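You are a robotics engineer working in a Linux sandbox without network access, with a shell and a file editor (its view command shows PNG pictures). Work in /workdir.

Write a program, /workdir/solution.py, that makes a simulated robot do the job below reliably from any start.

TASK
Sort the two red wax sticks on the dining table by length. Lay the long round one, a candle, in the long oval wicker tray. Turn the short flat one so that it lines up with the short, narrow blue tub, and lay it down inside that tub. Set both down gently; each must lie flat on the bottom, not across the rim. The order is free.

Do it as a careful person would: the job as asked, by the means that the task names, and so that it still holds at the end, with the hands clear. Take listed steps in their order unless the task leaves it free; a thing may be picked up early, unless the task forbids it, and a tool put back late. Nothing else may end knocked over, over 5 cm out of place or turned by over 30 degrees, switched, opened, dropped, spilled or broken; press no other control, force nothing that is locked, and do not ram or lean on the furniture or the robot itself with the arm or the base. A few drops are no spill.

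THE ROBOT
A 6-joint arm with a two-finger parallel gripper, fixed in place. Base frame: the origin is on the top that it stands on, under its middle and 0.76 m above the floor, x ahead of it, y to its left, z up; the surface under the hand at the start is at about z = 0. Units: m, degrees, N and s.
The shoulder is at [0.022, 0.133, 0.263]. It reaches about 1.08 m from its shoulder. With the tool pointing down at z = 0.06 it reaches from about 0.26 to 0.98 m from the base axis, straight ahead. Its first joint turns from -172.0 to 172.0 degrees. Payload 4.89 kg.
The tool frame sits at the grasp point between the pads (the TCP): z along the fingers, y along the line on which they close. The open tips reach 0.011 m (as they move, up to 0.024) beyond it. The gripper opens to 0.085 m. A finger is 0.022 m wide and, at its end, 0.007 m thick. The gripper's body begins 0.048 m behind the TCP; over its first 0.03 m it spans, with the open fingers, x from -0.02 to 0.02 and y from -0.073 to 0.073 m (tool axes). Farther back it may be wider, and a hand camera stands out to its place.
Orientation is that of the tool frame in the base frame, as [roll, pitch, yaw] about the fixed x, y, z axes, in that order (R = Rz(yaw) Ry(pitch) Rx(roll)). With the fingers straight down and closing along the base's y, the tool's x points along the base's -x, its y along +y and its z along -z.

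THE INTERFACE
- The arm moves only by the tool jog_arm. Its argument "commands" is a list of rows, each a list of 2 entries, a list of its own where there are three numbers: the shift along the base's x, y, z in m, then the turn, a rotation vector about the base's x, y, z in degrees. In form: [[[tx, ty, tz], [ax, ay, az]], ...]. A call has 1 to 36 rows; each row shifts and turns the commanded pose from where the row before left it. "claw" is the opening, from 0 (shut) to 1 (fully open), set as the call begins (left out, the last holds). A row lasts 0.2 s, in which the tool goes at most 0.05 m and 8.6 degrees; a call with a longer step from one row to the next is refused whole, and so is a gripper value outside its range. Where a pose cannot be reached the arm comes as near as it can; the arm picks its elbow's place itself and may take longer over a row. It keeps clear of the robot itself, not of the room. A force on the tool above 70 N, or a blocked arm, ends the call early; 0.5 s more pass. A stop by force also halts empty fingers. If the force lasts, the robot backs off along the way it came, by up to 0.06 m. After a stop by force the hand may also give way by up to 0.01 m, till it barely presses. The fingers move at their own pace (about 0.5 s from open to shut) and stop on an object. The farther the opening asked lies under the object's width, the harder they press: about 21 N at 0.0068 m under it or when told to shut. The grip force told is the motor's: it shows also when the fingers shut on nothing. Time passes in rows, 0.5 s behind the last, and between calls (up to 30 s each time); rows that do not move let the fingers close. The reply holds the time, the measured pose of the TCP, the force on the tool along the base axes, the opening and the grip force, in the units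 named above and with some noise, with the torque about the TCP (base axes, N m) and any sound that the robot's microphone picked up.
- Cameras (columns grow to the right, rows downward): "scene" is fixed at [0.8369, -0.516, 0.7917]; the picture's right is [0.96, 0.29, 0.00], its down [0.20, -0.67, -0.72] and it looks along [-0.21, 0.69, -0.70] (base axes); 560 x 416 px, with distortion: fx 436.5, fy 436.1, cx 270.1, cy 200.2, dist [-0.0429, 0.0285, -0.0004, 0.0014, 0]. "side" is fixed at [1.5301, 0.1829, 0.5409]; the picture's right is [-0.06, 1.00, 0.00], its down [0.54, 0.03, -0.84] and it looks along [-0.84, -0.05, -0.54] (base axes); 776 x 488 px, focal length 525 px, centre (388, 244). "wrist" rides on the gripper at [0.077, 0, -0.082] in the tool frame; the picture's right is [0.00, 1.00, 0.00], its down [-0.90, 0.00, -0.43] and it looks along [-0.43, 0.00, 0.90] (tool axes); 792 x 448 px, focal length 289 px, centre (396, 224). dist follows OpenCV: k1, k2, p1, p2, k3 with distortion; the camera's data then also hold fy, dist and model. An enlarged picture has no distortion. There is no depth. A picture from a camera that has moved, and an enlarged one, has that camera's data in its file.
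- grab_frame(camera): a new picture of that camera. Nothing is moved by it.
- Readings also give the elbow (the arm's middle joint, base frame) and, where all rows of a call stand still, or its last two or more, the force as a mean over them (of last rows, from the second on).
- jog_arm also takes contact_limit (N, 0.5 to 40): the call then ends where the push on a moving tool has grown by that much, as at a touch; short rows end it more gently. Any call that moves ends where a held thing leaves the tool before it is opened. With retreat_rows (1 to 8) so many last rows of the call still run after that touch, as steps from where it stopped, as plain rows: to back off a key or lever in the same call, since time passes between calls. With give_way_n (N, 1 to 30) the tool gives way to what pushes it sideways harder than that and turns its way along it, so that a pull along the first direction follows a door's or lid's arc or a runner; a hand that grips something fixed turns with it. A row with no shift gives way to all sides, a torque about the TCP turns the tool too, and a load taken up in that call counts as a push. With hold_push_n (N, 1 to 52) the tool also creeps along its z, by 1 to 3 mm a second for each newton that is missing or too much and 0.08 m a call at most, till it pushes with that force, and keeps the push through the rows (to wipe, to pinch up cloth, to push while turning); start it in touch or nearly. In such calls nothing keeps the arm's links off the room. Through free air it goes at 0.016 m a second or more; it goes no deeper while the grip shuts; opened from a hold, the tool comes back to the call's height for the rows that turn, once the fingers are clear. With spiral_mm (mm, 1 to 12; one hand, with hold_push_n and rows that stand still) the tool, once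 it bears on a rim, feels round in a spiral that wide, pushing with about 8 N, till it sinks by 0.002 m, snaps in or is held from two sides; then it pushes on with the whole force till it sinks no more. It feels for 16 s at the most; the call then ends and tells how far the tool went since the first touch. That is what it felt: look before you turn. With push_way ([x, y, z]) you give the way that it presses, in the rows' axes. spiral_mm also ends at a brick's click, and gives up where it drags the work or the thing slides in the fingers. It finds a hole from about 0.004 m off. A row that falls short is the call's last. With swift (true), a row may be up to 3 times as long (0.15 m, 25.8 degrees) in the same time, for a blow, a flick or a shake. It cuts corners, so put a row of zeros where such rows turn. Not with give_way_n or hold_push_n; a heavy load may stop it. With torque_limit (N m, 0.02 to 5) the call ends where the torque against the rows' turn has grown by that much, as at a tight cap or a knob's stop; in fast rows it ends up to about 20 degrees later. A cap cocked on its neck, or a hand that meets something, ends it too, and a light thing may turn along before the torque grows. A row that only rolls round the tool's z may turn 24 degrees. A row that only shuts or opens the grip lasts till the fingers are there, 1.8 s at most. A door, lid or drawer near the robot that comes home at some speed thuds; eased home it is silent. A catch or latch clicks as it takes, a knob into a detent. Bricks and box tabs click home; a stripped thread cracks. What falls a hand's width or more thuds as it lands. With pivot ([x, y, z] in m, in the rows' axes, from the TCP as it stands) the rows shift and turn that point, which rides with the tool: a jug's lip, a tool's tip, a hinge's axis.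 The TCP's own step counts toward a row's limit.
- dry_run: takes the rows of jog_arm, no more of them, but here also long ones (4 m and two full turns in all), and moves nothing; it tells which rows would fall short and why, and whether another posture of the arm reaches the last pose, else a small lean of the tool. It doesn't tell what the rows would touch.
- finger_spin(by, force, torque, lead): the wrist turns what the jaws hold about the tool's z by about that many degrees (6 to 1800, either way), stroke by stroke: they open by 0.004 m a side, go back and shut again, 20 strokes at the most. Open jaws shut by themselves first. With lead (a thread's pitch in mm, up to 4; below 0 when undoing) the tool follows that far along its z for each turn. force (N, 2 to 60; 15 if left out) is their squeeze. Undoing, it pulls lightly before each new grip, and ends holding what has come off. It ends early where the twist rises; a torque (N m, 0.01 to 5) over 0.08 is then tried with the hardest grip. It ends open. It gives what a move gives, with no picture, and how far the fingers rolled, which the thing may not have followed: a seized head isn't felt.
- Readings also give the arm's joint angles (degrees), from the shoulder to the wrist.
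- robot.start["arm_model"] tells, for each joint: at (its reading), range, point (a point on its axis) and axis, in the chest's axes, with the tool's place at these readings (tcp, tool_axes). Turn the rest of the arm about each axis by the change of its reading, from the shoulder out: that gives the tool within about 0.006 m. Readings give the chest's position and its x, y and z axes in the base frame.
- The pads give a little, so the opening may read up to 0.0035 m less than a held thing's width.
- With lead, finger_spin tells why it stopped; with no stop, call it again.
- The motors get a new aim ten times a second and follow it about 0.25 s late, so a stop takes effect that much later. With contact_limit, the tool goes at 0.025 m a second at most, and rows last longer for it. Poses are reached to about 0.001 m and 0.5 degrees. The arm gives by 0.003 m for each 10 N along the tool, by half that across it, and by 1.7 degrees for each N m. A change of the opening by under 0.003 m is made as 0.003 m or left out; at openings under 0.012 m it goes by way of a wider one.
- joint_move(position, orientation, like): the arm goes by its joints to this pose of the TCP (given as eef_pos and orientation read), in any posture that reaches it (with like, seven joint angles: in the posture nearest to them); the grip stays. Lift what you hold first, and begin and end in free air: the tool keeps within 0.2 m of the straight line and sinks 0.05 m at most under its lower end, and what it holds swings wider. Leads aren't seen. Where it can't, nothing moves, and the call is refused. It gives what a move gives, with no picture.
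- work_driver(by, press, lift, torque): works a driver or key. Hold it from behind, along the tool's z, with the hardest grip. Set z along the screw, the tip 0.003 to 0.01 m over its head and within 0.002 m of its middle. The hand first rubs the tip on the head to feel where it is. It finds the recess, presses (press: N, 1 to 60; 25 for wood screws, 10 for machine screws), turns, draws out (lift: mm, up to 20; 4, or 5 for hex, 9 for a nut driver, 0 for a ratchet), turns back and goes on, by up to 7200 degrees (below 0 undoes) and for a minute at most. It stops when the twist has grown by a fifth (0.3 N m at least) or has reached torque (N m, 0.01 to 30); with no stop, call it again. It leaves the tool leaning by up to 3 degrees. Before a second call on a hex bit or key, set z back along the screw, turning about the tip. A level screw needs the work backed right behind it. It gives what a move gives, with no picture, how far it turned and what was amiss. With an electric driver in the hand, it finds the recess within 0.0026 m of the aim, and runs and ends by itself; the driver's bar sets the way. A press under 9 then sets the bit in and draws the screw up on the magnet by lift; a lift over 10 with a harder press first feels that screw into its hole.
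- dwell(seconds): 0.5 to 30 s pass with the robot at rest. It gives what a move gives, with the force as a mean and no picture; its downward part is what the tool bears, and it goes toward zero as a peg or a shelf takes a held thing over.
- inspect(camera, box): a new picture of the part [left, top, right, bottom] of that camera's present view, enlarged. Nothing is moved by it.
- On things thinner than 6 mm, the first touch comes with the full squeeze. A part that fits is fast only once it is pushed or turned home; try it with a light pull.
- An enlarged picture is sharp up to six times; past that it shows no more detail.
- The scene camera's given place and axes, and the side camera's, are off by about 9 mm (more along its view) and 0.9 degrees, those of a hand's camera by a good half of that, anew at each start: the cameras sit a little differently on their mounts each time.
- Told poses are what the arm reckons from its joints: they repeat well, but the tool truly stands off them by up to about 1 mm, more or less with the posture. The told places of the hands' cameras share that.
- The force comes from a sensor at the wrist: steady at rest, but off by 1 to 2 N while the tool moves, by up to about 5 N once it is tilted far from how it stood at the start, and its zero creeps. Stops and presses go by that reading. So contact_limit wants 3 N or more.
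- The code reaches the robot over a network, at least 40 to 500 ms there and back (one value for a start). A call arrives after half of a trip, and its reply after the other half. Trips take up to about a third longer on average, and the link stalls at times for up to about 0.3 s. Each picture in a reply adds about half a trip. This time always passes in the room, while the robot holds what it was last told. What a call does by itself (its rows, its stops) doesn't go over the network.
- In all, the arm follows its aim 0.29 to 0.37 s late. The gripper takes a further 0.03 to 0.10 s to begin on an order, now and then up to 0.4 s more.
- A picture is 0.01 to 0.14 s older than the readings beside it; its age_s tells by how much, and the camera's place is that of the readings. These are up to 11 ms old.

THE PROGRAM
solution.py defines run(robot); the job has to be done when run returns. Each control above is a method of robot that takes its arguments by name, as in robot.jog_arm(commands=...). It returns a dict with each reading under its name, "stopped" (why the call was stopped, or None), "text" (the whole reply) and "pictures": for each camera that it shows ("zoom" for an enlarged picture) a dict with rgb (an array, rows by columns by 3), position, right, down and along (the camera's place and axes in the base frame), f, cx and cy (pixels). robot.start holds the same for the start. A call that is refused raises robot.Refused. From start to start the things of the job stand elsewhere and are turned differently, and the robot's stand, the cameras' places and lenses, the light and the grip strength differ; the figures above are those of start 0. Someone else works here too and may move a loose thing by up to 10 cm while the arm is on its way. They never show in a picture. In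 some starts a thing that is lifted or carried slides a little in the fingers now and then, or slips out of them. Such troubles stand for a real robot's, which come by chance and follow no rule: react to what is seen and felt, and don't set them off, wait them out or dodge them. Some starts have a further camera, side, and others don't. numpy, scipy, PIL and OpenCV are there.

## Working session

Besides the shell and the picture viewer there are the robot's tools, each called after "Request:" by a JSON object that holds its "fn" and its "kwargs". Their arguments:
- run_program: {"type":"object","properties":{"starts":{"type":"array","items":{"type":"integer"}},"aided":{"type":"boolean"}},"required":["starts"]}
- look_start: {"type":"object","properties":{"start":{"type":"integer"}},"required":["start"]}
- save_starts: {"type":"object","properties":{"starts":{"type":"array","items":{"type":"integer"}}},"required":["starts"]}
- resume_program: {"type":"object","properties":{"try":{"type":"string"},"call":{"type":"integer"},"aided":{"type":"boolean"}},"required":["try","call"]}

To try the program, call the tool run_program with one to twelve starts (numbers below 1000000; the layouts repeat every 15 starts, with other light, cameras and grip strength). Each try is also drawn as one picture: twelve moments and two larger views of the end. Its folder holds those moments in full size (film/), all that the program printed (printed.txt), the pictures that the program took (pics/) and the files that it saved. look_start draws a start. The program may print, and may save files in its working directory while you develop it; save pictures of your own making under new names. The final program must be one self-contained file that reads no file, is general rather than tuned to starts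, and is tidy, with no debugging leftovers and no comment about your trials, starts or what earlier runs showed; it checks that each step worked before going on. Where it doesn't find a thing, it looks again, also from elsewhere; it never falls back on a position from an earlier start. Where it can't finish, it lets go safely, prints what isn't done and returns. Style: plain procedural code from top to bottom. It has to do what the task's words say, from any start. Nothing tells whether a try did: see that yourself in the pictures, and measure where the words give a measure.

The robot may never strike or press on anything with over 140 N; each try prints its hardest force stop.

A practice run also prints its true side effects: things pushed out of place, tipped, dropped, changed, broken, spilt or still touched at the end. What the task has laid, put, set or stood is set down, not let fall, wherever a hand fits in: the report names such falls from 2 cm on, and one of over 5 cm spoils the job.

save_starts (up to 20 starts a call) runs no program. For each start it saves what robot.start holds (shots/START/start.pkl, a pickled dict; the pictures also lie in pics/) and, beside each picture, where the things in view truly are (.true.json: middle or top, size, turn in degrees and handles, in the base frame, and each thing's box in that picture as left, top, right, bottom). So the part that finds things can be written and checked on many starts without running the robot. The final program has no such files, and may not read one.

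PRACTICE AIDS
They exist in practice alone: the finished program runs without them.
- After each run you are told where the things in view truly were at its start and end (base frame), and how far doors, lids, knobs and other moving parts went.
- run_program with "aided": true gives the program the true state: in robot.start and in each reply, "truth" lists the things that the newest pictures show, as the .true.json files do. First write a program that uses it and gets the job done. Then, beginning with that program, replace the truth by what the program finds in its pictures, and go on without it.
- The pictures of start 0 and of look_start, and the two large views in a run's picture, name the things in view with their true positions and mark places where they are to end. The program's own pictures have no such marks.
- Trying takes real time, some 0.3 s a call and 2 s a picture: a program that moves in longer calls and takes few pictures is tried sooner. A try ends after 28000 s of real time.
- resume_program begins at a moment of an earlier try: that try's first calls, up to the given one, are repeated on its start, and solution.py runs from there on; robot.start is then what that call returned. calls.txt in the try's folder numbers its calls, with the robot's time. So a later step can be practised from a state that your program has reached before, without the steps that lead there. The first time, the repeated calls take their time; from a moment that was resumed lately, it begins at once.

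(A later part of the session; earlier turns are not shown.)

View /workdir/pics/a.png

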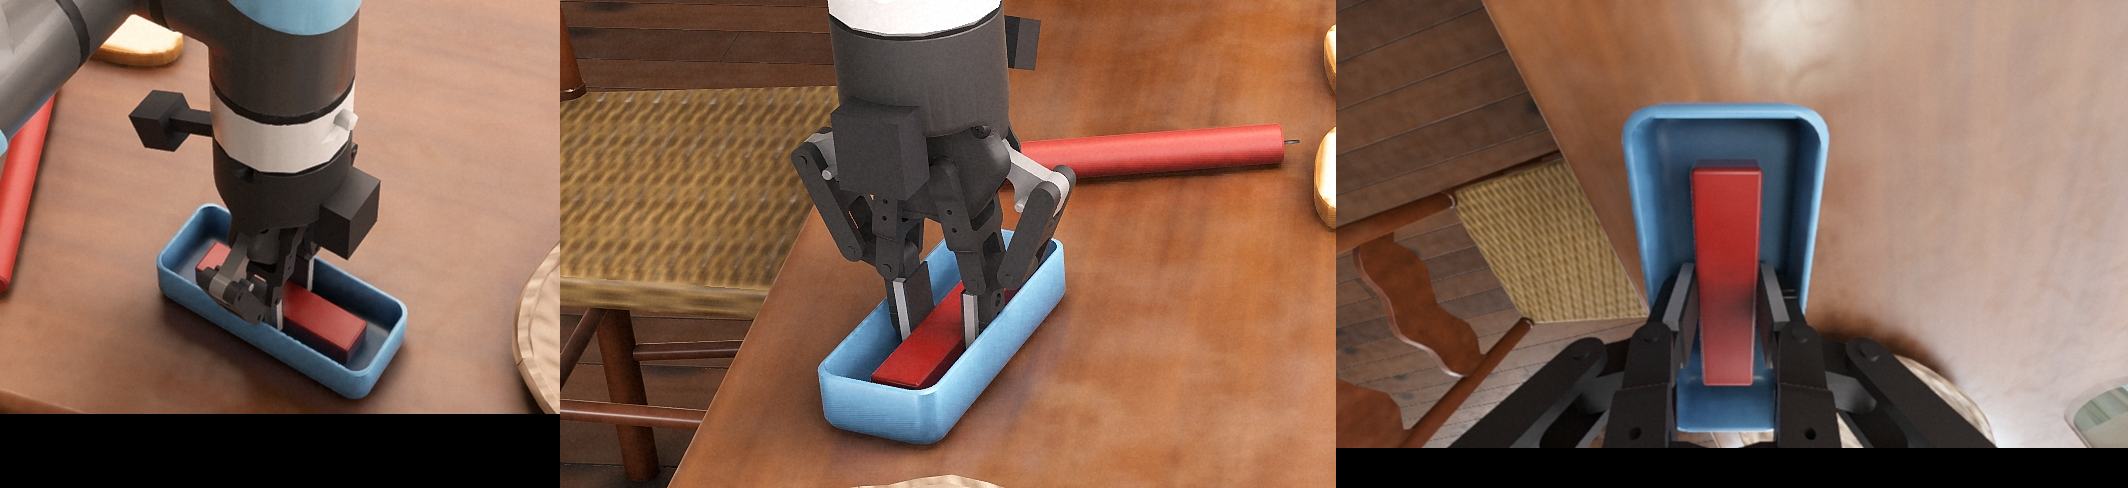

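```bash
cd /workdir; cat > probe_head.py <<'E'
import numpy as np, pickle, os, time
from scipy.spatial.transform import Rotation as Rot
LOG=[]
def pose(r): return np.array(r['eef_pos']), Rot.from_euler('xyz', r['orientation'], degrees=True).as_matrix()
def down(h): return Rot.from_euler('z',h,degrees=True).as_matrix()@np.diag([-1.,1,-1])
def rows(r,p,R,step=0.04,turn=8.0):
    p0,R0=pose(r); d=np.array(p)-p0; w=Rot.from_matrix(R@R0.T).as_rotvec(degrees=True)
    n=int(max(1,np.ceil(np.linalg.norm(d)/step),np.ceil(np.linalg.norm(w)/turn)))
    return [[(d/n).tolist(),(w/n).tolist()]]*n
def proj(c,p):
    d=np.array(p)-c['position']; z=d@c['along']
    return np.array([c['cx']+c['f']*(d@c['right'])/z,c['cy']+c['f']*(d@c['down'])/z])
E
cat probe_head.py > solution.py; cat >> solution.py <<'E'
def run(robot):
    r=robot.start
    T={t['name']:t for t in r['truth'] if 'centre' in t}
    def go(p,R,tag,**k):
        nonlocal r
        r=robot.jog_arm(commands=rows(r,p,R,k.pop('step',0.04)),**k)
        print(tag,np.round(p,4),r['eef_pos'],r['orientation'],r['wrist_force'],r['grip_width'],r['grasp_force'],(r['stopped'] or '')[:30],r['time_s'])
    def zoom(cam,p,s):
        u=proj(robot.start['pictures'][cam],p)
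        q=robot.inspect(camera=cam,box=[int(u[0]-s*1.3),int(u[1]-s),int(u[0]+s*1.3),int(u[1]+s)]); LOG.append((r,q))
    s=T['laundry tablet tub']; h=(s['yaw']+90)%180-90; c=np.array(s['centre'])
    f=[c[0]+0.03,c[1]+0.22]
    go(f+[0.2],down(0),'free',claw=0.3)
    for w in (0.025,0.045):
        go(f+[0.032],down(0),'free',claw=w/0.085)
        go(f+[0.0],down(0),'touch',contact_limit=3,step=0.001)
        q=robot.dwell(seconds=0.5); print(q['eef_pos'],q['wrist_force'])
        r=q
    go(f+[0.06],down(0),'free',claw=0.025/0.085)
    for hh in (0,90):
        go(f+[0.06],down(hh),'free')
        zoom('side',f+[0.14],85); zoom('side',f+[0.06],36)
    go([c[0],c[1],0.1],down(h),'free',claw=0.02/0.085)
    for z in (0.042,0.039,0.036,0.033,0.030):
        go([c[0],c[1],z],down(h),'in')
        go([c[0],c[1],z],down(h),'open',claw=0.05/0.085)
        go([c[0],c[1],z],down(h),'shut',claw=0.02/0.085)
    go([c[0],c[1],0.1],down(h),'free')
    pickle.dump(LOG,open('log.pkl','wb'))
E
```

```text
(no output)
```

Request:
{"fn": "run_program", "kwargs": {"starts": [0], "aided": true}}

```text
start 0: the program ran to its end; ended at 49 s after 31 calls; force stops 0; side effects: none; picture: runs/003_start0/film.png
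truly, at the start (base frame, m): candle middle [0.492, 0.03, 0.011], turned -167.0 degrees; wicker tray top [0.995, 0.051, 0.008], turned -153.0 degrees; bottle wax stick middle [0.459, 0.369, 0.008], turned -9.0 degrees; laundry tablet tub top [0.686, -0.023, 0.004], turned 164.0 degrees; slice of bread middle [0.5, 0.201, 0.007]; wine glass middle [0.7, 0.48, 0.068], turned 180.0 degrees; slice of bread middle [0.35, 0.201, 0.007]; laundry tablet tub middle [0.686, -0.023, 0.015], turned 164.0 degrees; croissant middle [0.2, 0.2, 0.027], turned -160.0 degrees
truly, at the end (base frame, m): candle middle [0.492, 0.03, 0.011], turned -167.0 degrees; wicker tray top [0.995, 0.051, 0.008], turned -153.0 degrees; bottle wax stick middle [0.459, 0.369, 0.008], turned -9.0 degrees; laundry tablet tub top [0.677, -0.053, 0.004], turned 164.0 degrees; laundry tablet tub middle [0.677, -0.053, 0.015], turned 164.0 degrees; slice of bread middle [0.5, 0.201, 0.007]; wicker tray middle [0.995, 0.051, 0.014], turned -153.0 degrees; slice of bread middle [0.35, 0.201, 0.007]
n row 11: the force o 6.6
[0.7158, 0.1977, 0.024] [0.2, -0.3, 0.6]
free [0.716 0.197 0.032] [0.7162, 0.1966, 0.0322] [180.0, -0.1, -179.9] [0.2, -0.3, -0.3] 0.045 0.1  9.5
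touch [0.716 0.197 0.   ] [0.7164, 0.1967, 0.0218] [180.0, -0.1, -179.9] [0.3, -0.4, 1.0] 0.045 0.1 stopped in row 13: the force o 12.7
[0.7164, 0.1967, 0.0218] [0.1, -0.5, 0.8]
free [0.716 0.197 0.06 ] [0.716, 0.1969, 0.0601] [180.0, -0.1, -179.9] [-0.2, -0.2, -0.8] 0.0248 0.2  15.6
free [0.716 0.197 0.06 ] [0.7159, 0.1969, 0.0601] [180.0, -0.1, -179.9] [0.0, -0.1, -0.7] 0.0248 0.1  16.6
free [0.716 0.197 0.06 ] [0.7157, 0.1976, 0.0596] [180.0, 0.3, -90.3] [-0.1, -0.4, -0.1] 0.0248 0.1  20.5
free [ 0.686 -0.023  0.1  ] [0.6867, -0.0242, 0.1006] [180.0, 0.0, 164.1] [0.5, -0.1, 0.0] 0.0195 0.1  24.8
in [ 0.686 -0.023  0.042] [0.686, -0.0228, 0.0416] [-180.0, 0.0, 163.6] [0.5, -0.5, 0.3] 0.0195 0.1  26.1
open [ 0.686 -0.023  0.042] [0.686, -0.023, 0.0439] [-180.0, 0.1, 164.2] [-0.1, -0.4, 2.2] 0.0456 0.1  27.7
shut [ 0.686 -0.023  0.042] [0.6876, -0.0223, 0.0475] [179.2, 0.5, 164.2] [0.6, 2.3, 14.8] 0.0208 1.6  29.4
in [ 0.686 -0.023  0.039] [0.6878, -0.023, 0.0471] [179.1, 0.1, 163.9] [-1.0, 4.3, 33.2] 0.0217 3.6  30.5
open [ 0.686 -0.023  0.039] [0.683, -0.023, 0.0261] [-178.5, -0.7, 163.9] [1.2, 0.3, 4.6] 0.058 1.4  32.3
shut [ 0.686 -0.023  0.039] [0.6855, -0.0238, 0.0387] [-179.6, 0.0, 163.9] [-0.6, 0.3, 4.3] 0.0264 0.2  33.9
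in [ 0.686 -0.023  0.036] [0.6862, -0.0231, 0.0371] [179.8, 0.3, 163.9] [-1.4, 0.0, 6.9] 0.0276 7.8  35.6
open [ 0.686 -0.023  0.036] [0.6859, -0.0229, 0.034] [-180.0, 0.1, 164.4] [-0.5, -0.2, 4.7] 0.0555 0.7  37.3
shut [ 0.686 -0.023  0.036] [0.6859, -0.0228, 0.0363] [-180.0, 0.0, 164.0] [1.3, -0.4, 4.0] 0.0276 1.5  39.0
in [ 0.686 -0.023  0.033] [0.6861, -0.0226, 0.0344] [180.0, 0.0, 163.9] [-1.0, 0.8, 6.4] 0.0288 2.9  40.1
open [ 0.686 -0.023  0.033] [0.6854, -0.0239, 0.0303] [-179.7, -0.4, 163.9] [0.5, -0.4, 0.1] 0.0505 0.0  41.7
shut [ 0.686 -0.023  0.033] [0.6861, -0.0223, 0.0332] [180.0, 0.0, 163.9] [0.3, -0.4, 0.1] 0.0195 0.1  42.8
in [ 0.686 -0.023  0.03 ] [0.6867, -0.0234, 0.0303] [180.0, 0.0, 163.9] [0.3, -0.3, 0.1] 0.0195 0.0  43.9
open [ 0.686 -0.023  0.03 ] [0.6855, -0.0231, 0.0293] [179.6, -0.3, 163.9] [0.6, -0.3, 0.2] 0.0505 0.1  45.6
shut [ 0.686 -0.023  0.03 ] [0.6857, -0.023, 0.0305] [180.0, 0.0, 164.4] [0.3, -0.3, 0.3] 0.0195 0.1  47.3
free [ 0.686 -0.023  0.1  ] [0.6861, -0.0226, 0.1002] [-180.0, 0.3, 163.8] [0.1, 0.0, -0.1] 0.0195 0.0  48.5
```

```bash
cd /workdir; head -4 runs/003_start0/printed.txt; python3 -c "
from PIL import Image
import glob
a=[Image.open(n).convert('RGB') for n in sorted(glob.glob('runs/003_start0/pics/*zoom.png'))]
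print([m.size for m in a])
o=Image.new('RGB',(776*2,488*2))
for i,m in enumerate(a):o.paste(m,(i%2*776,i//2*488))
o.save('pics/a.png')
import pickle
for r,q in pickle.load(open('runs/003_start0/log.pkl','rb')): print(r['eef_pos'],{k:v for k,v in q['pictures']['zoom'].items() if k in('f','cx','cy')})
"
```

```text
free [0.716 0.197 0.2  ] [0.7161, 0.1967, 0.2002] [180.0, 0.1, 180.0] [0.0, -0.1, 0.0] 0.0257 0.0  1.9
free [0.716 0.197 0.032] [0.7156, 0.1975, 0.0316] [-179.9, -0.1, -179.9] [0.0, -0.1, 0.3] 0.0257 0.1  3.8
touch [0.716 0.197 0.   ] [0.7158, 0.1977, 0.024] [180.0, -0.1, -179.9] [0.0, -0.3, 0.7] 0.0257 0.1 stopped in row 11: the force o 6.6
[0.7158, 0.1977, 0.024] [0.2, -0.3, 0.6]
[(776, 488), (776, 488), (776, 488), (776, 488)]
[0.7159, 0.1969, 0.0601] {'f': 1505.9, 'cx': 280.4, 'cy': 410.5}
[0.7159, 0.1969, 0.0601] {'f': 3555.6, 'cx': 147.4, 'cy': 366.0}
[0.7157, 0.1976, 0.0596] {'f': 1505.9, 'cx': 280.4, 'cy': 410.5}
[0.7157, 0.1976, 0.0596] {'f': 3555.6, 'cx': 147.4, 'cy': 366.0}
```

View /workdir/pics/a.png

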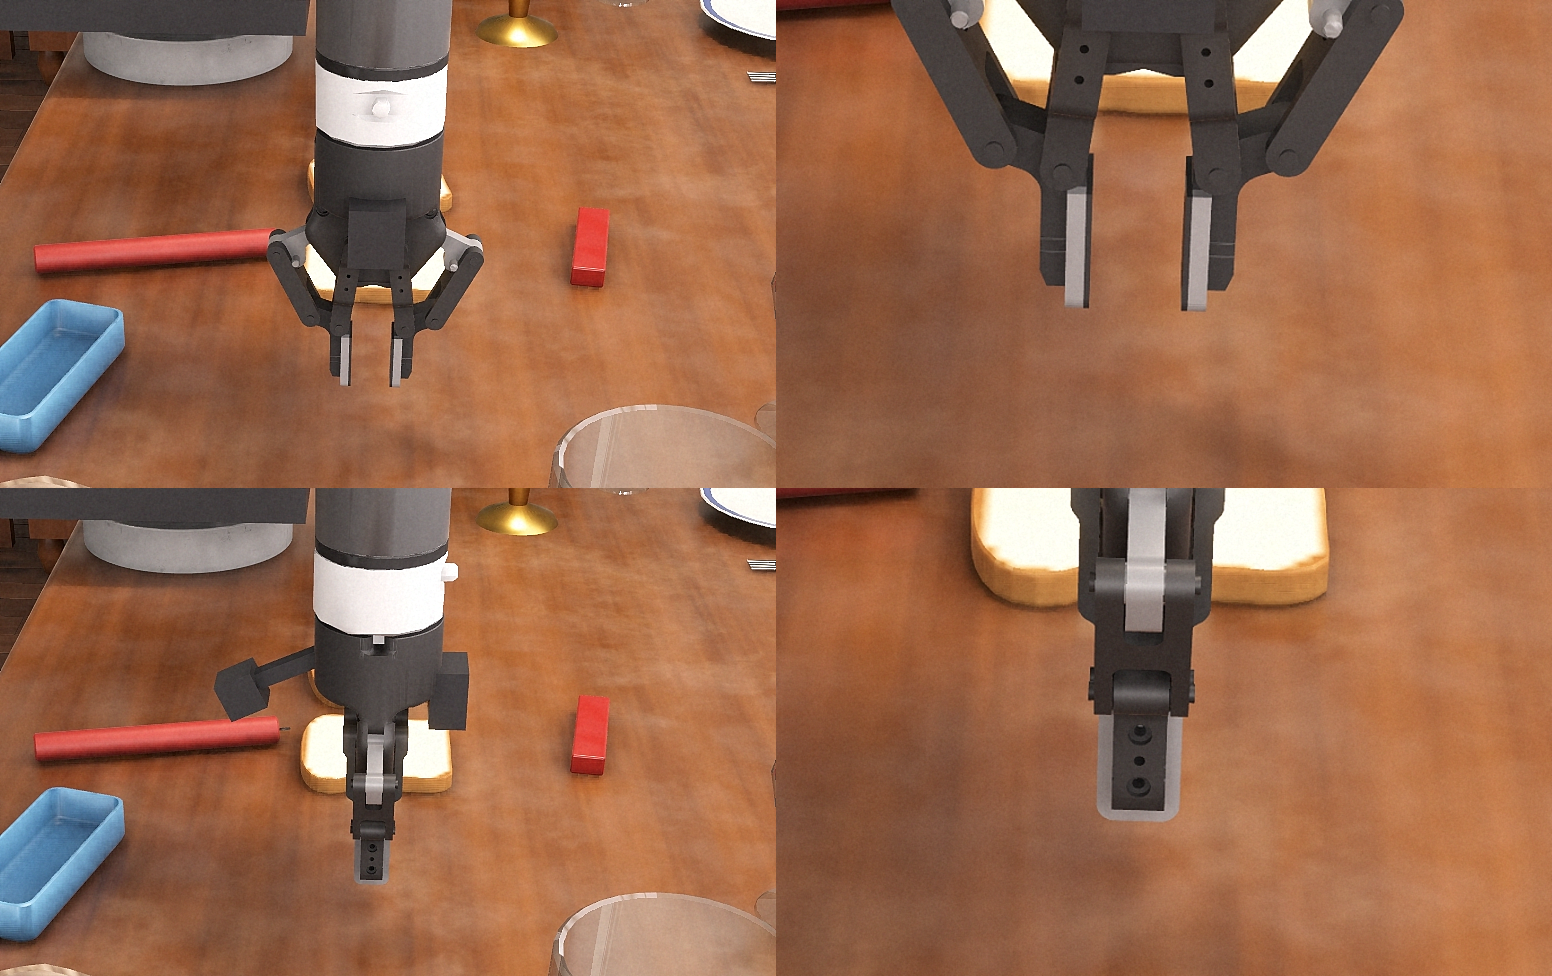

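```bash
cd /workdir; cat probe_head.py > solution.py; cat >> solution.py <<'E'
def run(robot):
    r=robot.start
    def T(n): return [t for t in r['truth'] if 'centre' in t and t['name']==n][0]
    def go(p,R,tag,**k):
        nonlocal r
        r=robot.jog_arm(commands=rows(r,p,R,k.pop('step',0.04)),**k)
        try: tt=(T('laundry tablet tub')['centre'],T('laundry tablet tub')['yaw'],T('bottle wax stick')['centre'])
        except Exception: tt=None
        if tag: print(tag,r['eef_pos'],r['wrist_force'],r['torque'],r['grip_width'],r['grasp_force'],(r['stopped'] or '')[:17],tt)
    s=T('bottle wax stick'); h=(s['yaw']+90)%180-90; c=np.array(s['centre'])
    go([c[0],c[1],0.15],down(h),'',claw=0.55)
    go([c[0],c[1],0.028],down(h),'')
    go([c[0],c[1],0.028],down(h),'shut',claw=0)
    go([c[0],c[1],0.07],down(h),'')
    for off,op in ((0,0.026),(0,0.027),(0,0.028),(0,0.029),(0,0.030),(0.002,0.027),(0.003,0.027),(-0.004,0.027),(0.006,0.027)):
        print('--',off,op)
        s=T('laundry tablet tub'); h=(s['yaw']+90)%180-90; c=np.array(s['centre'])+off*down(h)[:,1]
        go([c[0],c[1],0.07],down(h),'')
        go([c[0],c[1],0.060],down(h),'')
        go([c[0],c[1],0.025],down(h),'set',contact_limit=3,step=0.002)
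        p=r['eef_pos']
        if p[2]<0.036:
            go(p,down(h),'open',claw=op/0.085)
            go([p[0],p[1],0.052],down(h),'up',step=0.005)
            go(p,down(h),'down',contact_limit=3,step=0.004)
            go(r['eef_pos'],down(h),'',claw=0)
        go([p[0],p[1],0.07],down(h),'out',step=0.01)
E
```

```text
(no output)
```

Request:
{"fn": "run_program", "kwargs": {"starts": [0], "aided": true}}

```text
start 0: the program crashed; ended at 6 s after 4 calls; force stops 0; side effects: bottle wax stick is still touched; picture: runs/004_start0/film.png
truly, at the start (base frame, m): candle middle [0.492, 0.03, 0.011], turned -167.0 degrees; wicker tray top [0.995, 0.051, 0.008], turned -153.0 degrees; bottle wax stick middle [0.459, 0.369, 0.008], turned -9.0 degrees; laundry tablet tub top [0.686, -0.023, 0.004], turned 164.0 degrees; slice of bread middle [0.5, 0.201, 0.007]; wine glass middle [0.7, 0.48, 0.068], turned 180.0 degrees; slice of bread middle [0.35, 0.201, 0.007]; laundry tablet tub middle [0.686, -0.023, 0.015], turned 164.0 degrees; croissant middle [0.2, 0.2, 0.027], turned -160.0 degrees
truly, at the end (base frame, m): candle middle [0.492, 0.03, 0.011], turned -167.0 degrees; wicker tray top [0.995, 0.051, 0.008], turned -153.0 degrees; bottle wax stick middle [0.458, 0.369, 0.05], turned -9.0 degrees; laundry tablet tub top [0.686, -0.023, 0.004], turned 164.0 degrees; slice of bread middle [0.5, 0.201, 0.007]; slice of bread middle [0.35, 0.201, 0.007]; wine glass middle [0.7, 0.48, 0.068], turned 180.0 degrees; croissant middle [0.2, 0.2, 0.027], turned -160.0 degrees; soup spoon middle [0.64, 0.671, 0.005], turned 180.0 degrees; dinner napkin middle [0.18, 0.68, 0.002], its own corners [[0.257, 0.756, 0.001], [0.25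, 0.757, 0.002], [0.252, 0.751, 0.003], [0.253, 0.75, 0.004]], 26% lying open
shut [0.4588, 0.3694, 0.0283] [0.3, -0.3, 0.6] [0.03, 0.1, 0.0] 0.0248 20.9  None
-- 0 0.026
Traceback (most recent call last):
  File "solution.py", line 29, in run
    s=T('laundry tablet tub'); h=(s['yaw']+90)%180-90; c=np.array(s['centre'])+off*down(h)[:,1]
  File "solution.py", line 15, in T
    def T(n): return [t for t in r['truth'] if 'centre' in t and t['name']==n][0]
                     ~~~~~~~~~~~~~~~~~~~~~~~~~~~~~~~~~~~~~~~~~~~~~~~~~~~~~~~~~^^^
IndexError: list index out of range
```

```bash
cd /workdir; cat runs/004_start0/printed.txt | tr -d ' '
```

```text
shut[0.4588,0.3694,0.0283][0.3,-0.3,0.6][0.03,0.1,0.0]0.024820.9None
--00.026
Traceback(mostrecentcalllast):
File"<frozenrunpy>",line203,in_run_module_as_main
File"<frozenrunpy>",line88,in_run_code
File"solution.py",line29,inrun
s=T('laundrytablettub');h=(s['yaw']+90)%180-90;c=np.array(s['centre'])+off*down(h)[:,1]
File"solution.py",line15,inT
defT(n):return[tfortinr['truth']if'centre'intandt['name']==n][0]
~~~~~~~~~~~~~~~~~~~~~~~~~~~~~~~~~~~~~~~~~~~~~~~~~~~~~~~~~^^^
IndexError:listindexoutofrange
```

```bash
cd /workdir; python3 - <<'E'
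s=open('solution.py').read()
s=s.replace("def T(n): return [t for t in r['truth'] if 'centre' in t and t['name']==n][0]","""def T(n):
        l=[dict(t,centre=t.get('centre',t.get('top'))) for t in r['truth'] if t['name']==n]
        return l[0] if l else dict(centre=None,yaw=None)""")
open('solution.py','w').write(s)
E
```

```text
(no output)
```

Request:
{"fn": "run_program", "kwargs": {"starts": [0], "aided": true}}

```text
start 0: the program ran to its end; ended at 81 s after 48 calls; force stops 0; side effects: none; picture: runs/005_start0/film.png
truly, at the start (base frame, m): candle middle [0.492, 0.03, 0.011], turned -167.0 degrees; wicker tray top [0.995, 0.051, 0.008], turned -153.0 degrees; bottle wax stick middle [0.459, 0.369, 0.008], turned -9.0 degrees; laundry tablet tub top [0.686, -0.023, 0.004], turned 164.0 degrees; slice of bread middle [0.5, 0.201, 0.007]; wine glass middle [0.7, 0.48, 0.068], turned 180.0 degrees; slice of bread middle [0.35, 0.201, 0.007]; laundry tablet tub middle [0.686, -0.023, 0.015], turned 164.0 degrees; croissant middle [0.2, 0.2, 0.027], turned -160.0 degrees
truly, at the end (base frame, m): candle middle [0.492, 0.03, 0.011], turned -167.0 degrees; wicker tray top [0.995, 0.051, 0.008], turned -153.0 degrees; bottle wax stick middle [0.688, -0.022, 0.012], turned -16.0 degrees; laundry tablet tub top [0.689, -0.022, 0.004], turned 164.0 degrees; laundry tablet tub middle [0.689, -0.022, 0.015], turned 164.0 degrees; slice of bread middle [0.5, 0.201, 0.007]; wicker tray middle [0.995, 0.051, 0.014], turned -153.0 degrees; slice of bread middle [0.35, 0.201, 0.007]
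 [0.6871, -0.0216, 0.0523] [0.0, -0.4, -0.6] [0.04, 0.01, -0.01] 0.0273 0.1  ([0.687, -0.022, 0.004], 164.0, [0.687, -0.022, 0.012])
down [0.6871, -0.0219, 0.0432] [0.1, -0.3, -0.5] [0.04, -0.01, -0.01] 0.0273 0.0 stopped in row 5: ([0.688, -0.022, 0.004], 164.0, [0.687, -0.022, 0.012])
out [0.6873, -0.0223, 0.0628] [0.2, -0.6, -0.1] [0.09, 0.03, -0.01] 0.0 16.0 stopped in row 3: ([0.688, -0.022, 0.004], 164.0, [0.687, -0.022, 0.012])
-- 0 0.028
set [0.6887, -0.0223, 0.044] [0.4, -0.4, 0.8] [0.01, -0.01, 0.01] 0.0 16.5 stopped in row 11 ([0.688, -0.022, 0.004], 164.0, [0.687, -0.022, 0.012])
out [0.6883, -0.0221, 0.0698] [0.5, -0.1, -0.9] [0.02, 0.08, -0.02] 0.0 16.1  ([0.688, -0.022, 0.004], 164.0, [0.687, -0.022, 0.012])
-- 0 0.029
set [0.6878, -0.0221, 0.0439] [0.2, 0.1, 0.8] [-0.03, -0.02, 0.0] 0.0 16.7 stopped in row 10 ([0.688, -0.022, 0.004], 164.0, [0.688, -0.022, 0.012])
out [0.6872, -0.022, 0.0699] [0.6, -0.4, -0.3] [0.05, 0.1, -0.01] 0.0 15.6  ([0.688, -0.022, 0.004], 164.0, [0.688, -0.022, 0.012])
-- 0 0.03
set [0.6877, -0.0219, 0.0438] [0.6, -0.4, 1.2] [0.01, 0.02, 0.01] 0.0 16.6 stopped in row 11 ([0.688, -0.022, 0.004], 164.0, [0.688, -0.022, 0.012])
out [0.6875, -0.0228, 0.0698] [-0.1, -0.1, -0.4] [0.04, -0.03, 0.0] 0.0 16.3  ([0.688, -0.022, 0.004], 164.0, [0.688, -0.022, 0.012])
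-- 0.002 0.027
set [0.6884, -0.0206, 0.0439] [1.1, -0.1, 0.8] [-0.02, 0.09, 0.01] 0.0 16.3 stopped in row 11 ([0.689, -0.022, 0.004], 164.0, [0.688, -0.022, 0.012])
out [0.6889, -0.0201, 0.0698] [0.5, -0.1, -0.4] [0.01, 0.07, 0.0] 0.0 16.6  ([0.689, -0.022, 0.004], 164.0, [0.688, -0.022, 0.012])
-- 0.003 0.027
set [0.6893, -0.0188, 0.0437] [0.3, 0.0, 0.7] [-0.02, 0.01, 0.02] 0.0 16.0 stopped in row 11 ([0.689, -0.022, 0.004], 164.0, [0.688, -0.022, 0.012])
out [0.6893, -0.0186, 0.0702] [0.3, -0.4, -0.7] [0.06, 0.04, 0.0] 0.0 16.1  ([0.689, -0.022, 0.004], 164.0, [0.688, -0.022, 0.012])
-- -0.004 0.027
set [0.6882, -0.0257, 0.0438] [0.4, -0.3, 0.8] [0.04, 0.05, 0.0] 0.0 11.4 stopped in row 11 ([0.689, -0.022, 0.004], 164.0, [0.688, -0.022, 0.012])
out [0.6881, -0.0258, 0.07] [0.5, 0.0, -0.6] [0.0, 0.07, -0.02] 0.0 16.0  ([0.689, -0.022, 0.004], 164.0, [0.688, -0.022, 0.012])
-- 0.006 0.027
set [0.6907, -0.0164, 0.0439] [0.1, 0.2, 1.2] [-0.03, 0.0, 0.01] 0.0 10.8 stopped in row 10 ([0.689, -0.022, 0.004], 164.0, [0.688, -0.022, 0.012])
out [0.6905, -0.0157, 0.0699] [0.3, -0.3, -0.8] [0.03, 0.03, 0.0] 0.0 16.6  ([0.689, -0.022, 0.004], 164.0, [0.688, -0.022, 0.012])
```

```bash
cd /workdir; cat runs/005_start0/printed.txt | tr -d ' ' | head -32
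```

```text
shut[0.4589,0.3691,0.028][0.0,0.1,0.5][0.02,-0.01,0.0]0.024820.8([0.686,-0.023,0.004],164.0,[0.459,0.369,0.008])
--00.026
set[0.6866,-0.0224,0.0318][0.1,0.1,0.8][-0.01,0.01,0.01]0.024820.8stoppedinrow17([0.686,-0.023,0.004],164.0,[0.686,-0.022,0.012])
open[0.6865,-0.0222,0.0321][-0.1,-0.3,2.1][0.06,0.06,-0.01]0.02730.1([0.687,-0.022,0.004],164.0,[0.686,-0.022,0.012])
up[0.6862,-0.0225,0.0423][0.2,-0.4,-1.0][0.04,0.03,0.02]0.024814.5stoppedinrow3:([0.687,-0.022,0.004],164.0,[0.686,-0.022,0.022])
down[0.6862,-0.0223,0.0323][0.2,-0.2,0.8][0.01,0.04,0.0]0.024813.7([0.687,-0.022,0.004],164.0,[0.686,-0.022,0.012])
out[0.6863,-0.0225,0.0691][0.5,-0.1,-1.3][0.01,0.07,0.0]0.024820.4([0.687,-0.022,0.004],164.0,[0.686,-0.022,0.049])
--00.027
set[0.6875,-0.0219,0.0324][0.4,-0.5,0.4][0.07,0.07,0.0]0.024820.7stoppedinrow16([0.687,-0.022,0.004],164.0,[0.687,-0.022,0.012])
open[0.6875,-0.0219,0.0324][0.2,0.0,0.3][0.0,0.05,0.0]0.02670.0([0.687,-0.022,0.004],164.0,[0.687,-0.022,0.012])
up[0.6871,-0.0216,0.0523][0.0,-0.4,-0.6][0.04,0.01,-0.01]0.02730.1([0.687,-0.022,0.004],164.0,[0.687,-0.022,0.012])
down[0.6871,-0.0219,0.0432][0.1,-0.3,-0.5][0.04,-0.01,-0.01]0.02730.0stoppedinrow5:([0.688,-0.022,0.004],164.0,[0.687,-0.022,0.012])
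out[0.6873,-0.0223,0.0628][0.2,-0.6,-0.1][0.09,0.03,-0.01]0.016.0stoppedinrow3:([0.688,-0.022,0.004],164.0,[0.687,-0.022,0.012])
--00.028
set[0.6887,-0.0223,0.044][0.4,-0.4,0.8][0.01,-0.01,0.01]0.016.5stoppedinrow11([0.688,-0.022,0.004],164.0,[0.687,-0.022,0.012])
out[0.6883,-0.0221,0.0698][0.5,-0.1,-0.9][0.02,0.08,-0.02]0.016.1([0.688,-0.022,0.004],164.0,[0.687,-0.022,0.012])
--00.029
set[0.6878,-0.0221,0.0439][0.2,0.1,0.8][-0.03,-0.02,0.0]0.016.7stoppedinrow10([0.688,-0.022,0.004],164.0,[0.688,-0.022,0.012])
out[0.6872,-0.022,0.0699][0.6,-0.4,-0.3][0.05,0.1,-0.01]0.015.6([0.688,-0.022,0.004],164.0,[0.688,-0.022,0.012])
--00.03
set[0.6877,-0.0219,0.0438][0.6,-0.4,1.2][0.01,0.02,0.01]0.016.6stoppedinrow11([0.688,-0.022,0.004],164.0,[0.688,-0.022,0.012])
out[0.6875,-0.0228,0.0698][-0.1,-0.1,-0.4][0.04,-0.03,0.0]0.016.3([0.688,-0.022,0.004],164.0,[0.688,-0.022,0.012])
--0.0020.027
set[0.6884,-0.0206,0.0439][1.1,-0.1,0.8][-0.02,0.09,0.01]0.016.3stoppedinrow11([0.689,-0.022,0.004],164.0,[0.688,-0.022,0.012])
out[0.6889,-0.0201,0.0698][0.5,-0.1,-0.4][0.01,0.07,0.0]0.016.6([0.689,-0.022,0.004],164.0,[0.688,-0.022,0.012])
--0.0030.027
set[0.6893,-0.0188,0.0437][0.3,0.0,0.7][-0.02,0.01,0.02]0.016.0stoppedinrow11([0.689,-0.022,0.004],164.0,[0.688,-0.022,0.012])
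out[0.6893,-0.0186,0.0702][0.3,-0.4,-0.7][0.06,0.04,0.0]0.016.1([0.689,-0.022,0.004],164.0,[0.688,-0.022,0.012])
---0.0040.027
set[0.6882,-0.0257,0.0438][0.4,-0.3,0.8][0.04,0.05,0.0]0.011.4stoppedinrow11([0.689,-0.022,0.004],164.0,[0.688,-0.022,0.012])
out[0.6881,-0.0258,0.07][0.5,0.0,-0.6][0.0,0.07,-0.02]0.016.0([0.689,-0.022,0.004],164.0,[0.688,-0.022,0.012])
--0.0060.027
```

```bash
cd /workdir; python3 - <<'E'
s=open('solution.py').read()
s=s.replace("((0,0.026),(0,0.027),(0,0.028),(0,0.029),(0,0.030),(0.002,0.027),(0.003,0.027),(-0.004,0.027),(0.006,0.027))","((0,0.0265),(0,0.027),(0,0.0275),(0,0.028),(0,0.0285),(0,0.029),(0,0.030),(0.002,0.0275),(0.003,0.0275),(-0.004,0.0275),(0.006,0.0275))")
s=s.replace("go([p[0],p[1],0.052],down(h),'up',step=0.005)","go([p[0],p[1],p[2]+0.008],down(h),'up',step=0.004)")
s=s.replace("go(p,down(h),'down',contact_limit=3,step=0.004)","go(p,down(h),'',step=0.004)")
s=s.replace("'out',step","'',step").replace("r['torque'],","r['torque'][:2],").replace("tt=(T('laundry tablet tub')['centre'],T('laundry tablet tub')['yaw'],T('bottle wax stick')['centre'])","tt=(T('laundry tablet tub')['centre'],T('bottle wax stick')['centre'][2])")
open('solution.py','w').write(s)
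E
```

```text
(no output)
```

Request:
{"fn": "run_program", "kwargs": {"starts": [0], "aided": true}}

```text
start 0: the program ran to its end; ended at 164 s after 92 calls; force stops 1, the hardest at 70 N; side effects: none; picture: runs/006_start0/film.png
truly, at the start (base frame, m): candle middle [0.492, 0.03, 0.011], turned -167.0 degrees; wicker tray top [0.995, 0.051, 0.008], turned -153.0 degrees; bottle wax stick middle [0.459, 0.369, 0.008], turned -9.0 degrees; laundry tablet tub top [0.686, -0.023, 0.004], turned 164.0 degrees; slice of bread middle [0.5, 0.201, 0.007]; wine glass middle [0.7, 0.48, 0.068], turned 180.0 degrees; slice of bread middle [0.35, 0.201, 0.007]; laundry tablet tub middle [0.686, -0.023, 0.015], turned 164.0 degrees; croissant middle [0.2, 0.2, 0.027], turned -160.0 degrees
truly, at the end (base frame, m): candle middle [0.492, 0.03, 0.011], turned -167.0 degrees; wicker tray top [0.995, 0.051, 0.008], turned -153.0 degrees; bottle wax stick middle [0.468, 0.448, 0.008], turned -15.0 degrees; laundry tablet tub top [0.692, -0.021, 0.004], turned 172.0 degrees; laundry tablet tub middle [0.692, -0.021, 0.015], turned 172.0 degrees; slice of bread middle [0.5, 0.201, 0.007]; wicker tray middle [0.995, 0.051, 0.014], turned -153.0 degrees; slice of bread middle [0.35, 0.201, 0.007]
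 -0.029, 0.004], 0.008)
up [0.6864, -0.0293, 0.0358] [0.4, -0.2, -0.8] [0.02, 0.06] 0.0264 0.0  ([0.688, -0.029, 0.012], 0.008)
-- 0 0.0285
set [0.6857, -0.0341, 0.028] [0.6, -0.4, 0.9] [0.03, 0.03] 0.0 16.8 stopped in row 18 ([0.686, -0.034, 0.004], 0.008)
open [0.6858, -0.0341, 0.0284] [0.8, -0.5, 1.4] [-0.01, 0.09] 0.0264 0.0  ([0.687, -0.034, 0.004], 0.008)
up [0.6857, -0.0341, 0.0352] [0.4, -0.3, -0.9] [0.03, 0.05] 0.0264 0.1  ([0.687, -0.034, 0.011], 0.008)
-- 0 0.029
set [0.6868, -0.0353, 0.028] [0.4, -0.1, 0.9] [0.01, 0.01] 0.0 17.1 stopped in row 18 ([0.687, -0.035, 0.004], 0.008)
open [0.6867, -0.0353, 0.0285] [0.4, 0.3, 1.3] [0.0, 0.06] 0.0267 0.1  ([0.687, -0.035, 0.004], 0.008)
up [0.6872, -0.0352, 0.0353] [0.4, 0.0, -0.9] [0.0, 0.05] 0.0267 0.0  ([0.687, -0.035, 0.011], 0.008)
-- 0 0.03
set [0.6872, -0.0359, 0.028] [0.7, 0.1, 0.8] [-0.01, 0.06] 0.0 10.8 stopped in row 18 ([0.687, -0.036, 0.004], 0.008)
open [0.6872, -0.0359, 0.0283] [0.7, -0.1, 1.3] [0.06, 0.06] 0.026 0.0  ([0.688, -0.036, 0.004], 0.008)
up [0.6868, -0.0356, 0.0359] [0.3, 0.0, -0.7] [0.02, 0.04] 0.026 0.0  ([0.688, -0.036, 0.012], 0.008)
-- 0.002 0.0275
set [0.69, -0.0345, 0.0278] [0.6, -0.4, 0.6] [0.07, 0.04] 0.0 17.1 stopped in row 18 ([0.688, -0.037, 0.004], 0.008)
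open [0.6899, -0.0345, 0.028] [0.0, -0.3, 0.9] [0.04, 0.04] 0.0267 0.1  ([0.689, -0.034, 0.004], 0.008)
up [0.6898, -0.0343, 0.0358] [0.2, -0.1, -1.0] [0.03, 0.01] 0.0267 0.2  ([0.689, -0.034, 0.012], 0.008)
-- 0.003 0.0275
set [0.6897, -0.0318, 0.0278] [0.3, -0.3, 1.0] [0.06, 0.0] 0.0 10.7 stopped in row 18 ([0.689, -0.035, 0.004], 0.008)
open [0.6897, -0.0318, 0.0279] [0.4, -0.3, 1.0] [0.03, 0.07] 0.0267 0.1  ([0.689, -0.032, 0.004], 0.008)
up [0.6894, -0.0319, 0.0359] [0.1, -0.2, -0.7] [0.04, 0.01] 0.0267 0.0  ([0.689, -0.032, 0.012], 0.008)
-- -0.004 0.0275
set [0.6898, -0.036, 0.0279] [-0.1, 0.0, 0.9] [0.0, -0.04] 0.0 10.8 stopped in row 18 ([0.69, -0.032, 0.004], 0.008)
open [0.6898, -0.036, 0.028] [0.2, 0.6, 0.7] [-0.05, 0.01] 0.0267 0.0  ([0.689, -0.036, 0.004], 0.008)
up [0.6896, -0.036, 0.0358] [0.4, -0.2, -0.7] [0.05, 0.04] 0.0267 0.0  ([0.689, -0.036, 0.012], 0.008)
-- 0.006 0.0275
set [0.6903, -0.0298, 0.0279] [0.2, -0.2, 0.9] [0.02, -0.01] 0.0 11.5 stopped in row 18 ([0.689, -0.036, 0.004], 0.008)
open [0.6903, -0.0298, 0.0282] [0.0, 0.2, 1.5] [-0.03, 0.02] 0.0267 0.1  ([0.69, -0.03, 0.004], 0.008)
up [0.6902, -0.0299, 0.036] [0.3, -0.4, -0.8] [0.07, 0.03] 0.0267 0.1  ([0.69, -0.03, 0.012], 0.008)
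```

```bash
cd /workdir; cat runs/006_start0/printed.txt | tr -d ' ' | head -24
```

```text
shut[0.4588,0.3685,0.0286][0.3,0.3,0.5][-0.03,0.05]0.017.1([0.686,-0.023,0.004],0.008)
--00.0265
set[0.686,-0.0232,0.0278][0.0,0.0,0.6][-0.01,-0.01]0.016.6stoppedinrow18([0.686,-0.023,0.004],0.008)
open[0.686,-0.0232,0.028][0.0,-0.1,0.7][0.01,-0.02]0.02640.1([0.687,-0.023,0.004],0.008)
up[0.6857,-0.0232,0.0356][0.3,-0.1,-0.9][0.03,0.04]0.02640.1([0.686,-0.023,0.012],0.008)
--00.027
set[0.6884,-0.0158,0.0279][0.2,-0.4,0.8][0.04,0.02]0.017.3stoppedinrow18([0.688,-0.016,0.004],0.008)
open[0.6884,-0.0158,0.0279][-0.1,-0.4,0.5][0.04,0.01]0.02670.0([0.689,-0.016,0.004],0.008)
up[0.6881,-0.0155,0.0361][0.5,-0.1,-0.4][0.01,0.07]0.02670.1([0.689,-0.016,0.004],0.008)
--00.0275
set[0.687,-0.0252,0.028][0.4,-0.2,1.1][0.03,0.01]0.017.3stoppedinrow18([0.687,-0.025,0.004],0.008)
open[0.6869,-0.0252,0.0283][0.5,-0.1,1.4][0.02,0.06]0.02670.1([0.687,-0.025,0.004],0.008)
up[0.6868,-0.0252,0.0359][0.2,-0.2,-0.7][0.04,0.02]0.02670.2([0.687,-0.025,0.012],0.008)
--00.028
set[0.6863,-0.0289,0.0279][0.3,-0.2,1.1][0.03,0.03]0.017.1stoppedinrow18([0.686,-0.029,0.004],0.008)
open[0.6864,-0.0289,0.028][0.3,-0.3,0.4][0.05,0.03]0.02640.1([0.688,-0.029,0.004],0.008)
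up[0.6864,-0.0293,0.0358][0.4,-0.2,-0.8][0.02,0.06]0.02640.0([0.688,-0.029,0.012],0.008)
--00.0285
set[0.6857,-0.0341,0.028][0.6,-0.4,0.9][0.03,0.03]0.016.8stoppedinrow18([0.686,-0.034,0.004],0.008)
open[0.6858,-0.0341,0.0284][0.8,-0.5,1.4][-0.01,0.09]0.02640.0([0.687,-0.034,0.004],0.008)
up[0.6857,-0.0341,0.0352][0.4,-0.3,-0.9][0.03,0.05]0.02640.1([0.687,-0.034,0.011],0.008)
--00.029
set[0.6868,-0.0353,0.028][0.4,-0.1,0.9][0.01,0.01]0.017.1stoppedinrow18([0.687,-0.035,0.004],0.008)
open[0.6867,-0.0353,0.0285][0.4,0.3,1.3][0.0,0.06]0.02670.1([0.687,-0.035,0.004],0.008)
```

```bash
cd /workdir; grep -v -E "jog_arm$" runs/006_start0/calls.txt | head; head -8 runs/006_start0/calls.txt; ls runs/006_start0/film
```

```text
1 1.8 s jog_arm
2 3.6 s jog_arm
3 5.3 s jog_arm
4 6.7 s jog_arm
5 10.1 s jog_arm
6 11.1 s jog_arm
7 15.7 s jog_arm
8 17.4 s jog_arm
00_0s.png
01_11s.png
02_23s.png
03_35s.png
04_49s.png
05_63s.png
06_86s.png
07_100s.png
08_115s.png
09_129s.png
10_144s.png
11_164s.png
```

View /workdir/runs/006_start0/film.png

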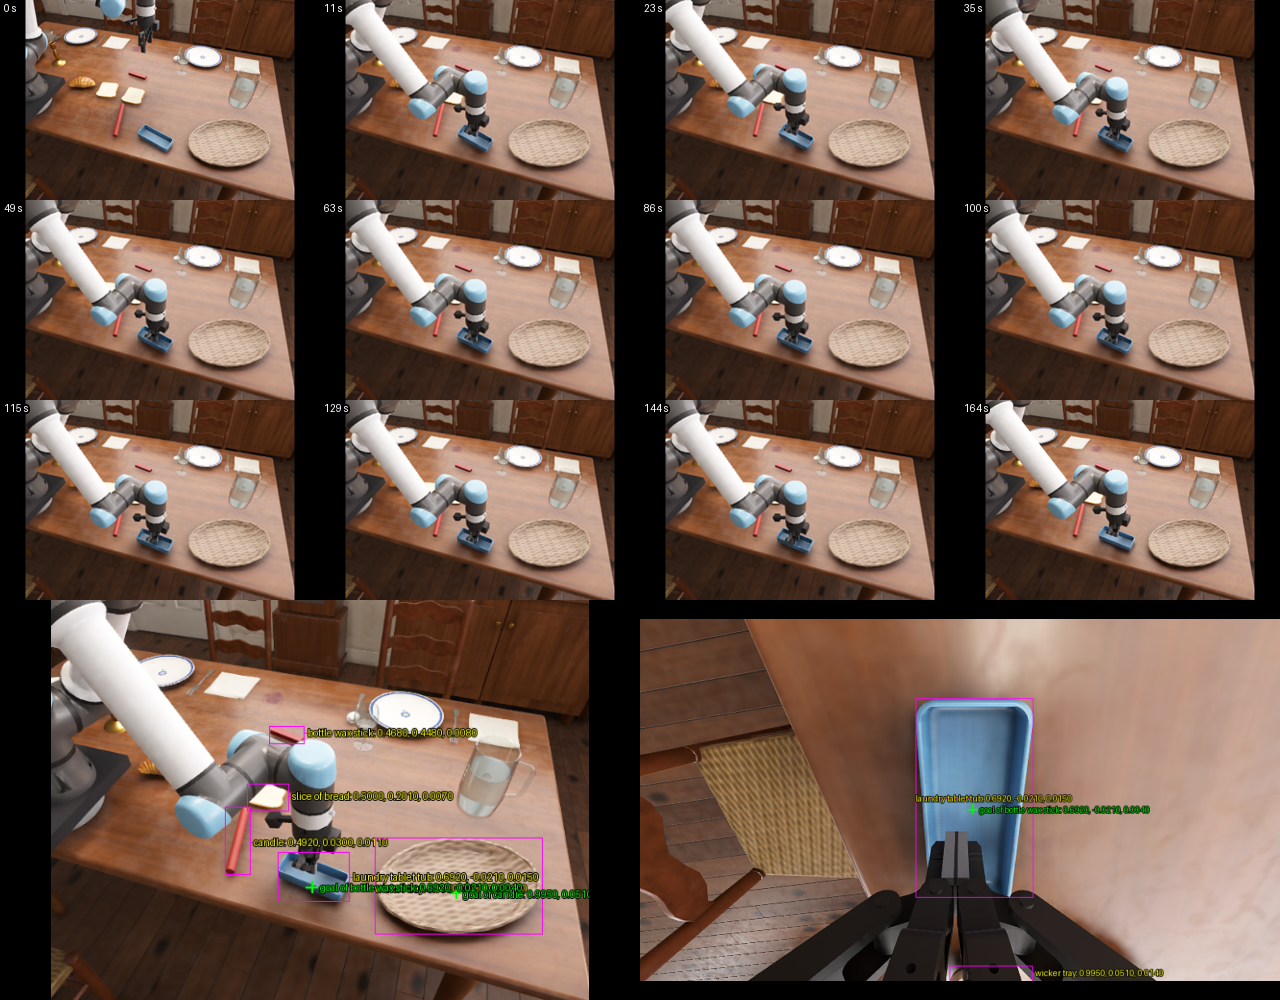

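```bash
cd /workdir; cat > solution.py <<'E'
import numpy as np, pickle
from scipy.spatial.transform import Rotation as Rot
LOG=[]
def frame(h,pitch=0,roll=0):
    return Rot.from_euler('ZYX',[h,-pitch,roll],degrees=True).as_matrix()@np.diag([-1.,1,-1])
def wrap(a,n=360): return (a+n/2)%n-n/2
def unit(h): return np.array([np.cos(np.radians(h)),np.sin(np.radians(h)),0])
def azi(p):
    d=np.array(p[:2])-[0.06,0]
    return np.degrees(np.arctan2(d[1],d[0])-np.arcsin(min(0.9,0.133/np.linalg.norm(d))))
def run(robot):
    r=robot.start; ang=np.zeros(3); K={}
    def T(n):
        for t in r['truth']:
            if t['name'] not in K or 'centre' in t or t['name'] in('wicker tray','laundry tablet tub'): K[t['name']]=dict(t,centre=np.array(t.get('centre',t.get('top'))))
        return K[n]
    def rows(p,a,step,turn=8):
        p0=np.array(r['eef_pos']); R0=Rot.from_euler('xyz',r['orientation'],degrees=True).as_matrix()
        n=int(max(1,np.ceil(np.linalg.norm(p-p0)/step),np.ceil(np.linalg.norm(a-ang)/turn*1.05)))
        out=[]
        for i in range(1,n+1):
            R=frame(*(ang+(a-ang)*i/n))
            out.append([((p-p0)/n).tolist(),Rot.from_matrix(R@R0.T).as_rotvec(degrees=True).tolist()]); R0=R
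        return out
    def ok(p,a):
        q=robot.dry_run(commands=rows(np.array(p),np.array(a,float),0.2,30))
        if 'every row' not in q['text']: print('   dry',np.round(p,3),np.round(a),q['text'][:150])
        return 'every row' in q['text']
    def go(p,a,tag='',step=0.04,**k):
        nonlocal r,ang
        p=np.array(p,float); a=np.array(a,float); rr=rows(p,a,step)
        for i in range(0,len(rr),36):
            r=robot.jog_arm(commands=rr[i:i+36],**k)
            if r['stopped']: break
        ang=a
        if tag or r['stopped'] or np.linalg.norm(p-r['eef_pos'])>0.003:
            print(tag,np.round(p,3),np.round(a),r['eef_pos'],r['wrist_force'],r['grip_width'],r['grasp_force'],(r['stopped'] or '')[:90],r['time_s'],[(t['name'][:6],t['centre'],t['yaw'],t['tilt']) for t in r['truth'] if t['name'] in('candle','bottle wax stick')])
    def pic(tag):
        q=robot.grab_frame(camera='wrist'); r['truth']=q['truth']
        LOG.append(dict(tag=tag,r={k:v for k,v in r.items() if k!='pictures'},pic=q['pictures']['wrist'],truth=q['truth'],ang=ang))
    def survey(n,tag):
        for dh in (-60,0,60):
            c=T(n)['centre']; h=azi(c)+dh
            for back in (0.06,0.02,-0.02):
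                p=c-back*unit(h); p[2]=0.25
                if ok(p,[h,0,0]): break
            go(p,[h,0,0]); pic(tag)
    def pick(n,off,tag,z,pitch=0):
        for i in range(3):
            t=T(n); c=t['centre']; h=azi(c)+wrap(t['yaw']+off-azi(c),180); a=[h,pitch,0]
            go([c[0],c[1],0.2],a); 
            go([c[0],c[1],0.09],a); pic(tag+'_pre')
            if np.linalg.norm(T(n)['centre']-c)<0.003: break
            print('MOVED',n,c,T(n)['centre'])
        p=np.array([c[0],c[1],z])-0.02*np.sin(np.radians(pitch))*unit(h)
        go(p,a,'down',contact_limit=3,step=0.01); pic(tag+'_at')
        go(r['eef_pos'],a,'shut',claw=0)
        go([p[0],p[1],0.075],a,'lift',step=0.02); pic(tag+'_held')
    try:
        p=np.array(r['eef_pos']); p[2]=0.4; go(p,[0,0,0],claw=0.045/0.085)
        c=T('laundry tablet tub')['centre']; h=np.degrees(np.arctan2(c[1],c[0]))+10
        go(0.55*unit(h)+[0,0,0.42],[h,0,0]); pic('over')
        survey('laundry tablet tub','tub')
        c=T('wicker tray')['centre']; h=np.degrees(np.arctan2(c[1],c[0]))
        p=c-0.15*unit(h); p[2]=0.3
        go(p,[h,0,0]); pic('tray')
        survey('bottle wax stick','stick')
        pick('bottle wax stick',0,'stick',0.030)
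        for i in range(3):
            t=T('laundry tablet tub'); c=t['centre']; h=azi(c)+wrap(t['yaw']-azi(c),180); a=[h,0,0]
            go([c[0],c[1],0.075],a,'carry',step=0.03); pic('tub_hover')
            if np.linalg.norm(T('laundry tablet tub')['centre'][:2]-c[:2])<0.003: break
            print('MOVED tub')
        go([c[0],c[1],0.027],a,'set',contact_limit=3,step=0.003)
        go(r['eef_pos'],a,'open',claw=0.0288/0.085); pic('tub_open')
        go([c[0],c[1],0.1],a,'up',step=0.01); pic('tub_done')
        go([c[0],c[1],0.25],a,claw=0.045/0.085); pic('tub_done2')
        survey('candle','candle')
        t=T('wicker tray'); c=t['centre']; h=azi(c)+wrap(t['yaw']-azi(c),180)
        lean=np.clip((np.linalg.norm(c[:2]-[0.06,0])-0.90)*260,0,30); rel=np.radians(np.degrees(np.arctan2(c[1],c[0]))-h)
        pitch,roll=lean*np.cos(rel),lean*np.sin(rel)
        pick('candle',90,'candle',0.026,pitch)
        a=[h,pitch,roll]; p=c+0.0135*frame(*a)[:,2]*-1; p[2]=0.075; ok(p,a)
        go(p,a,'carry',step=0.03); pic('tray_hover')
        p[2]=0.025
        go(p,a,'set',contact_limit=3,step=0.003)
        go(r['eef_pos'],a,'open',claw=0.029/0.085)
        go(r['eef_pos']-0.06*frame(*a)[:,2],a,'up',step=0.01); pic('tray_done')
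        p=c-0.15*unit(np.degrees(np.arctan2(c[1],c[0]))); p[2]=0.3
        go(p,[azi(c),0,0],'end'); pic('tray_done2')
    finally:
        pickle.dump(dict(start=robot.start,log=LOG),open('log.pkl','wb'))
E
```

```text
(no output)
```

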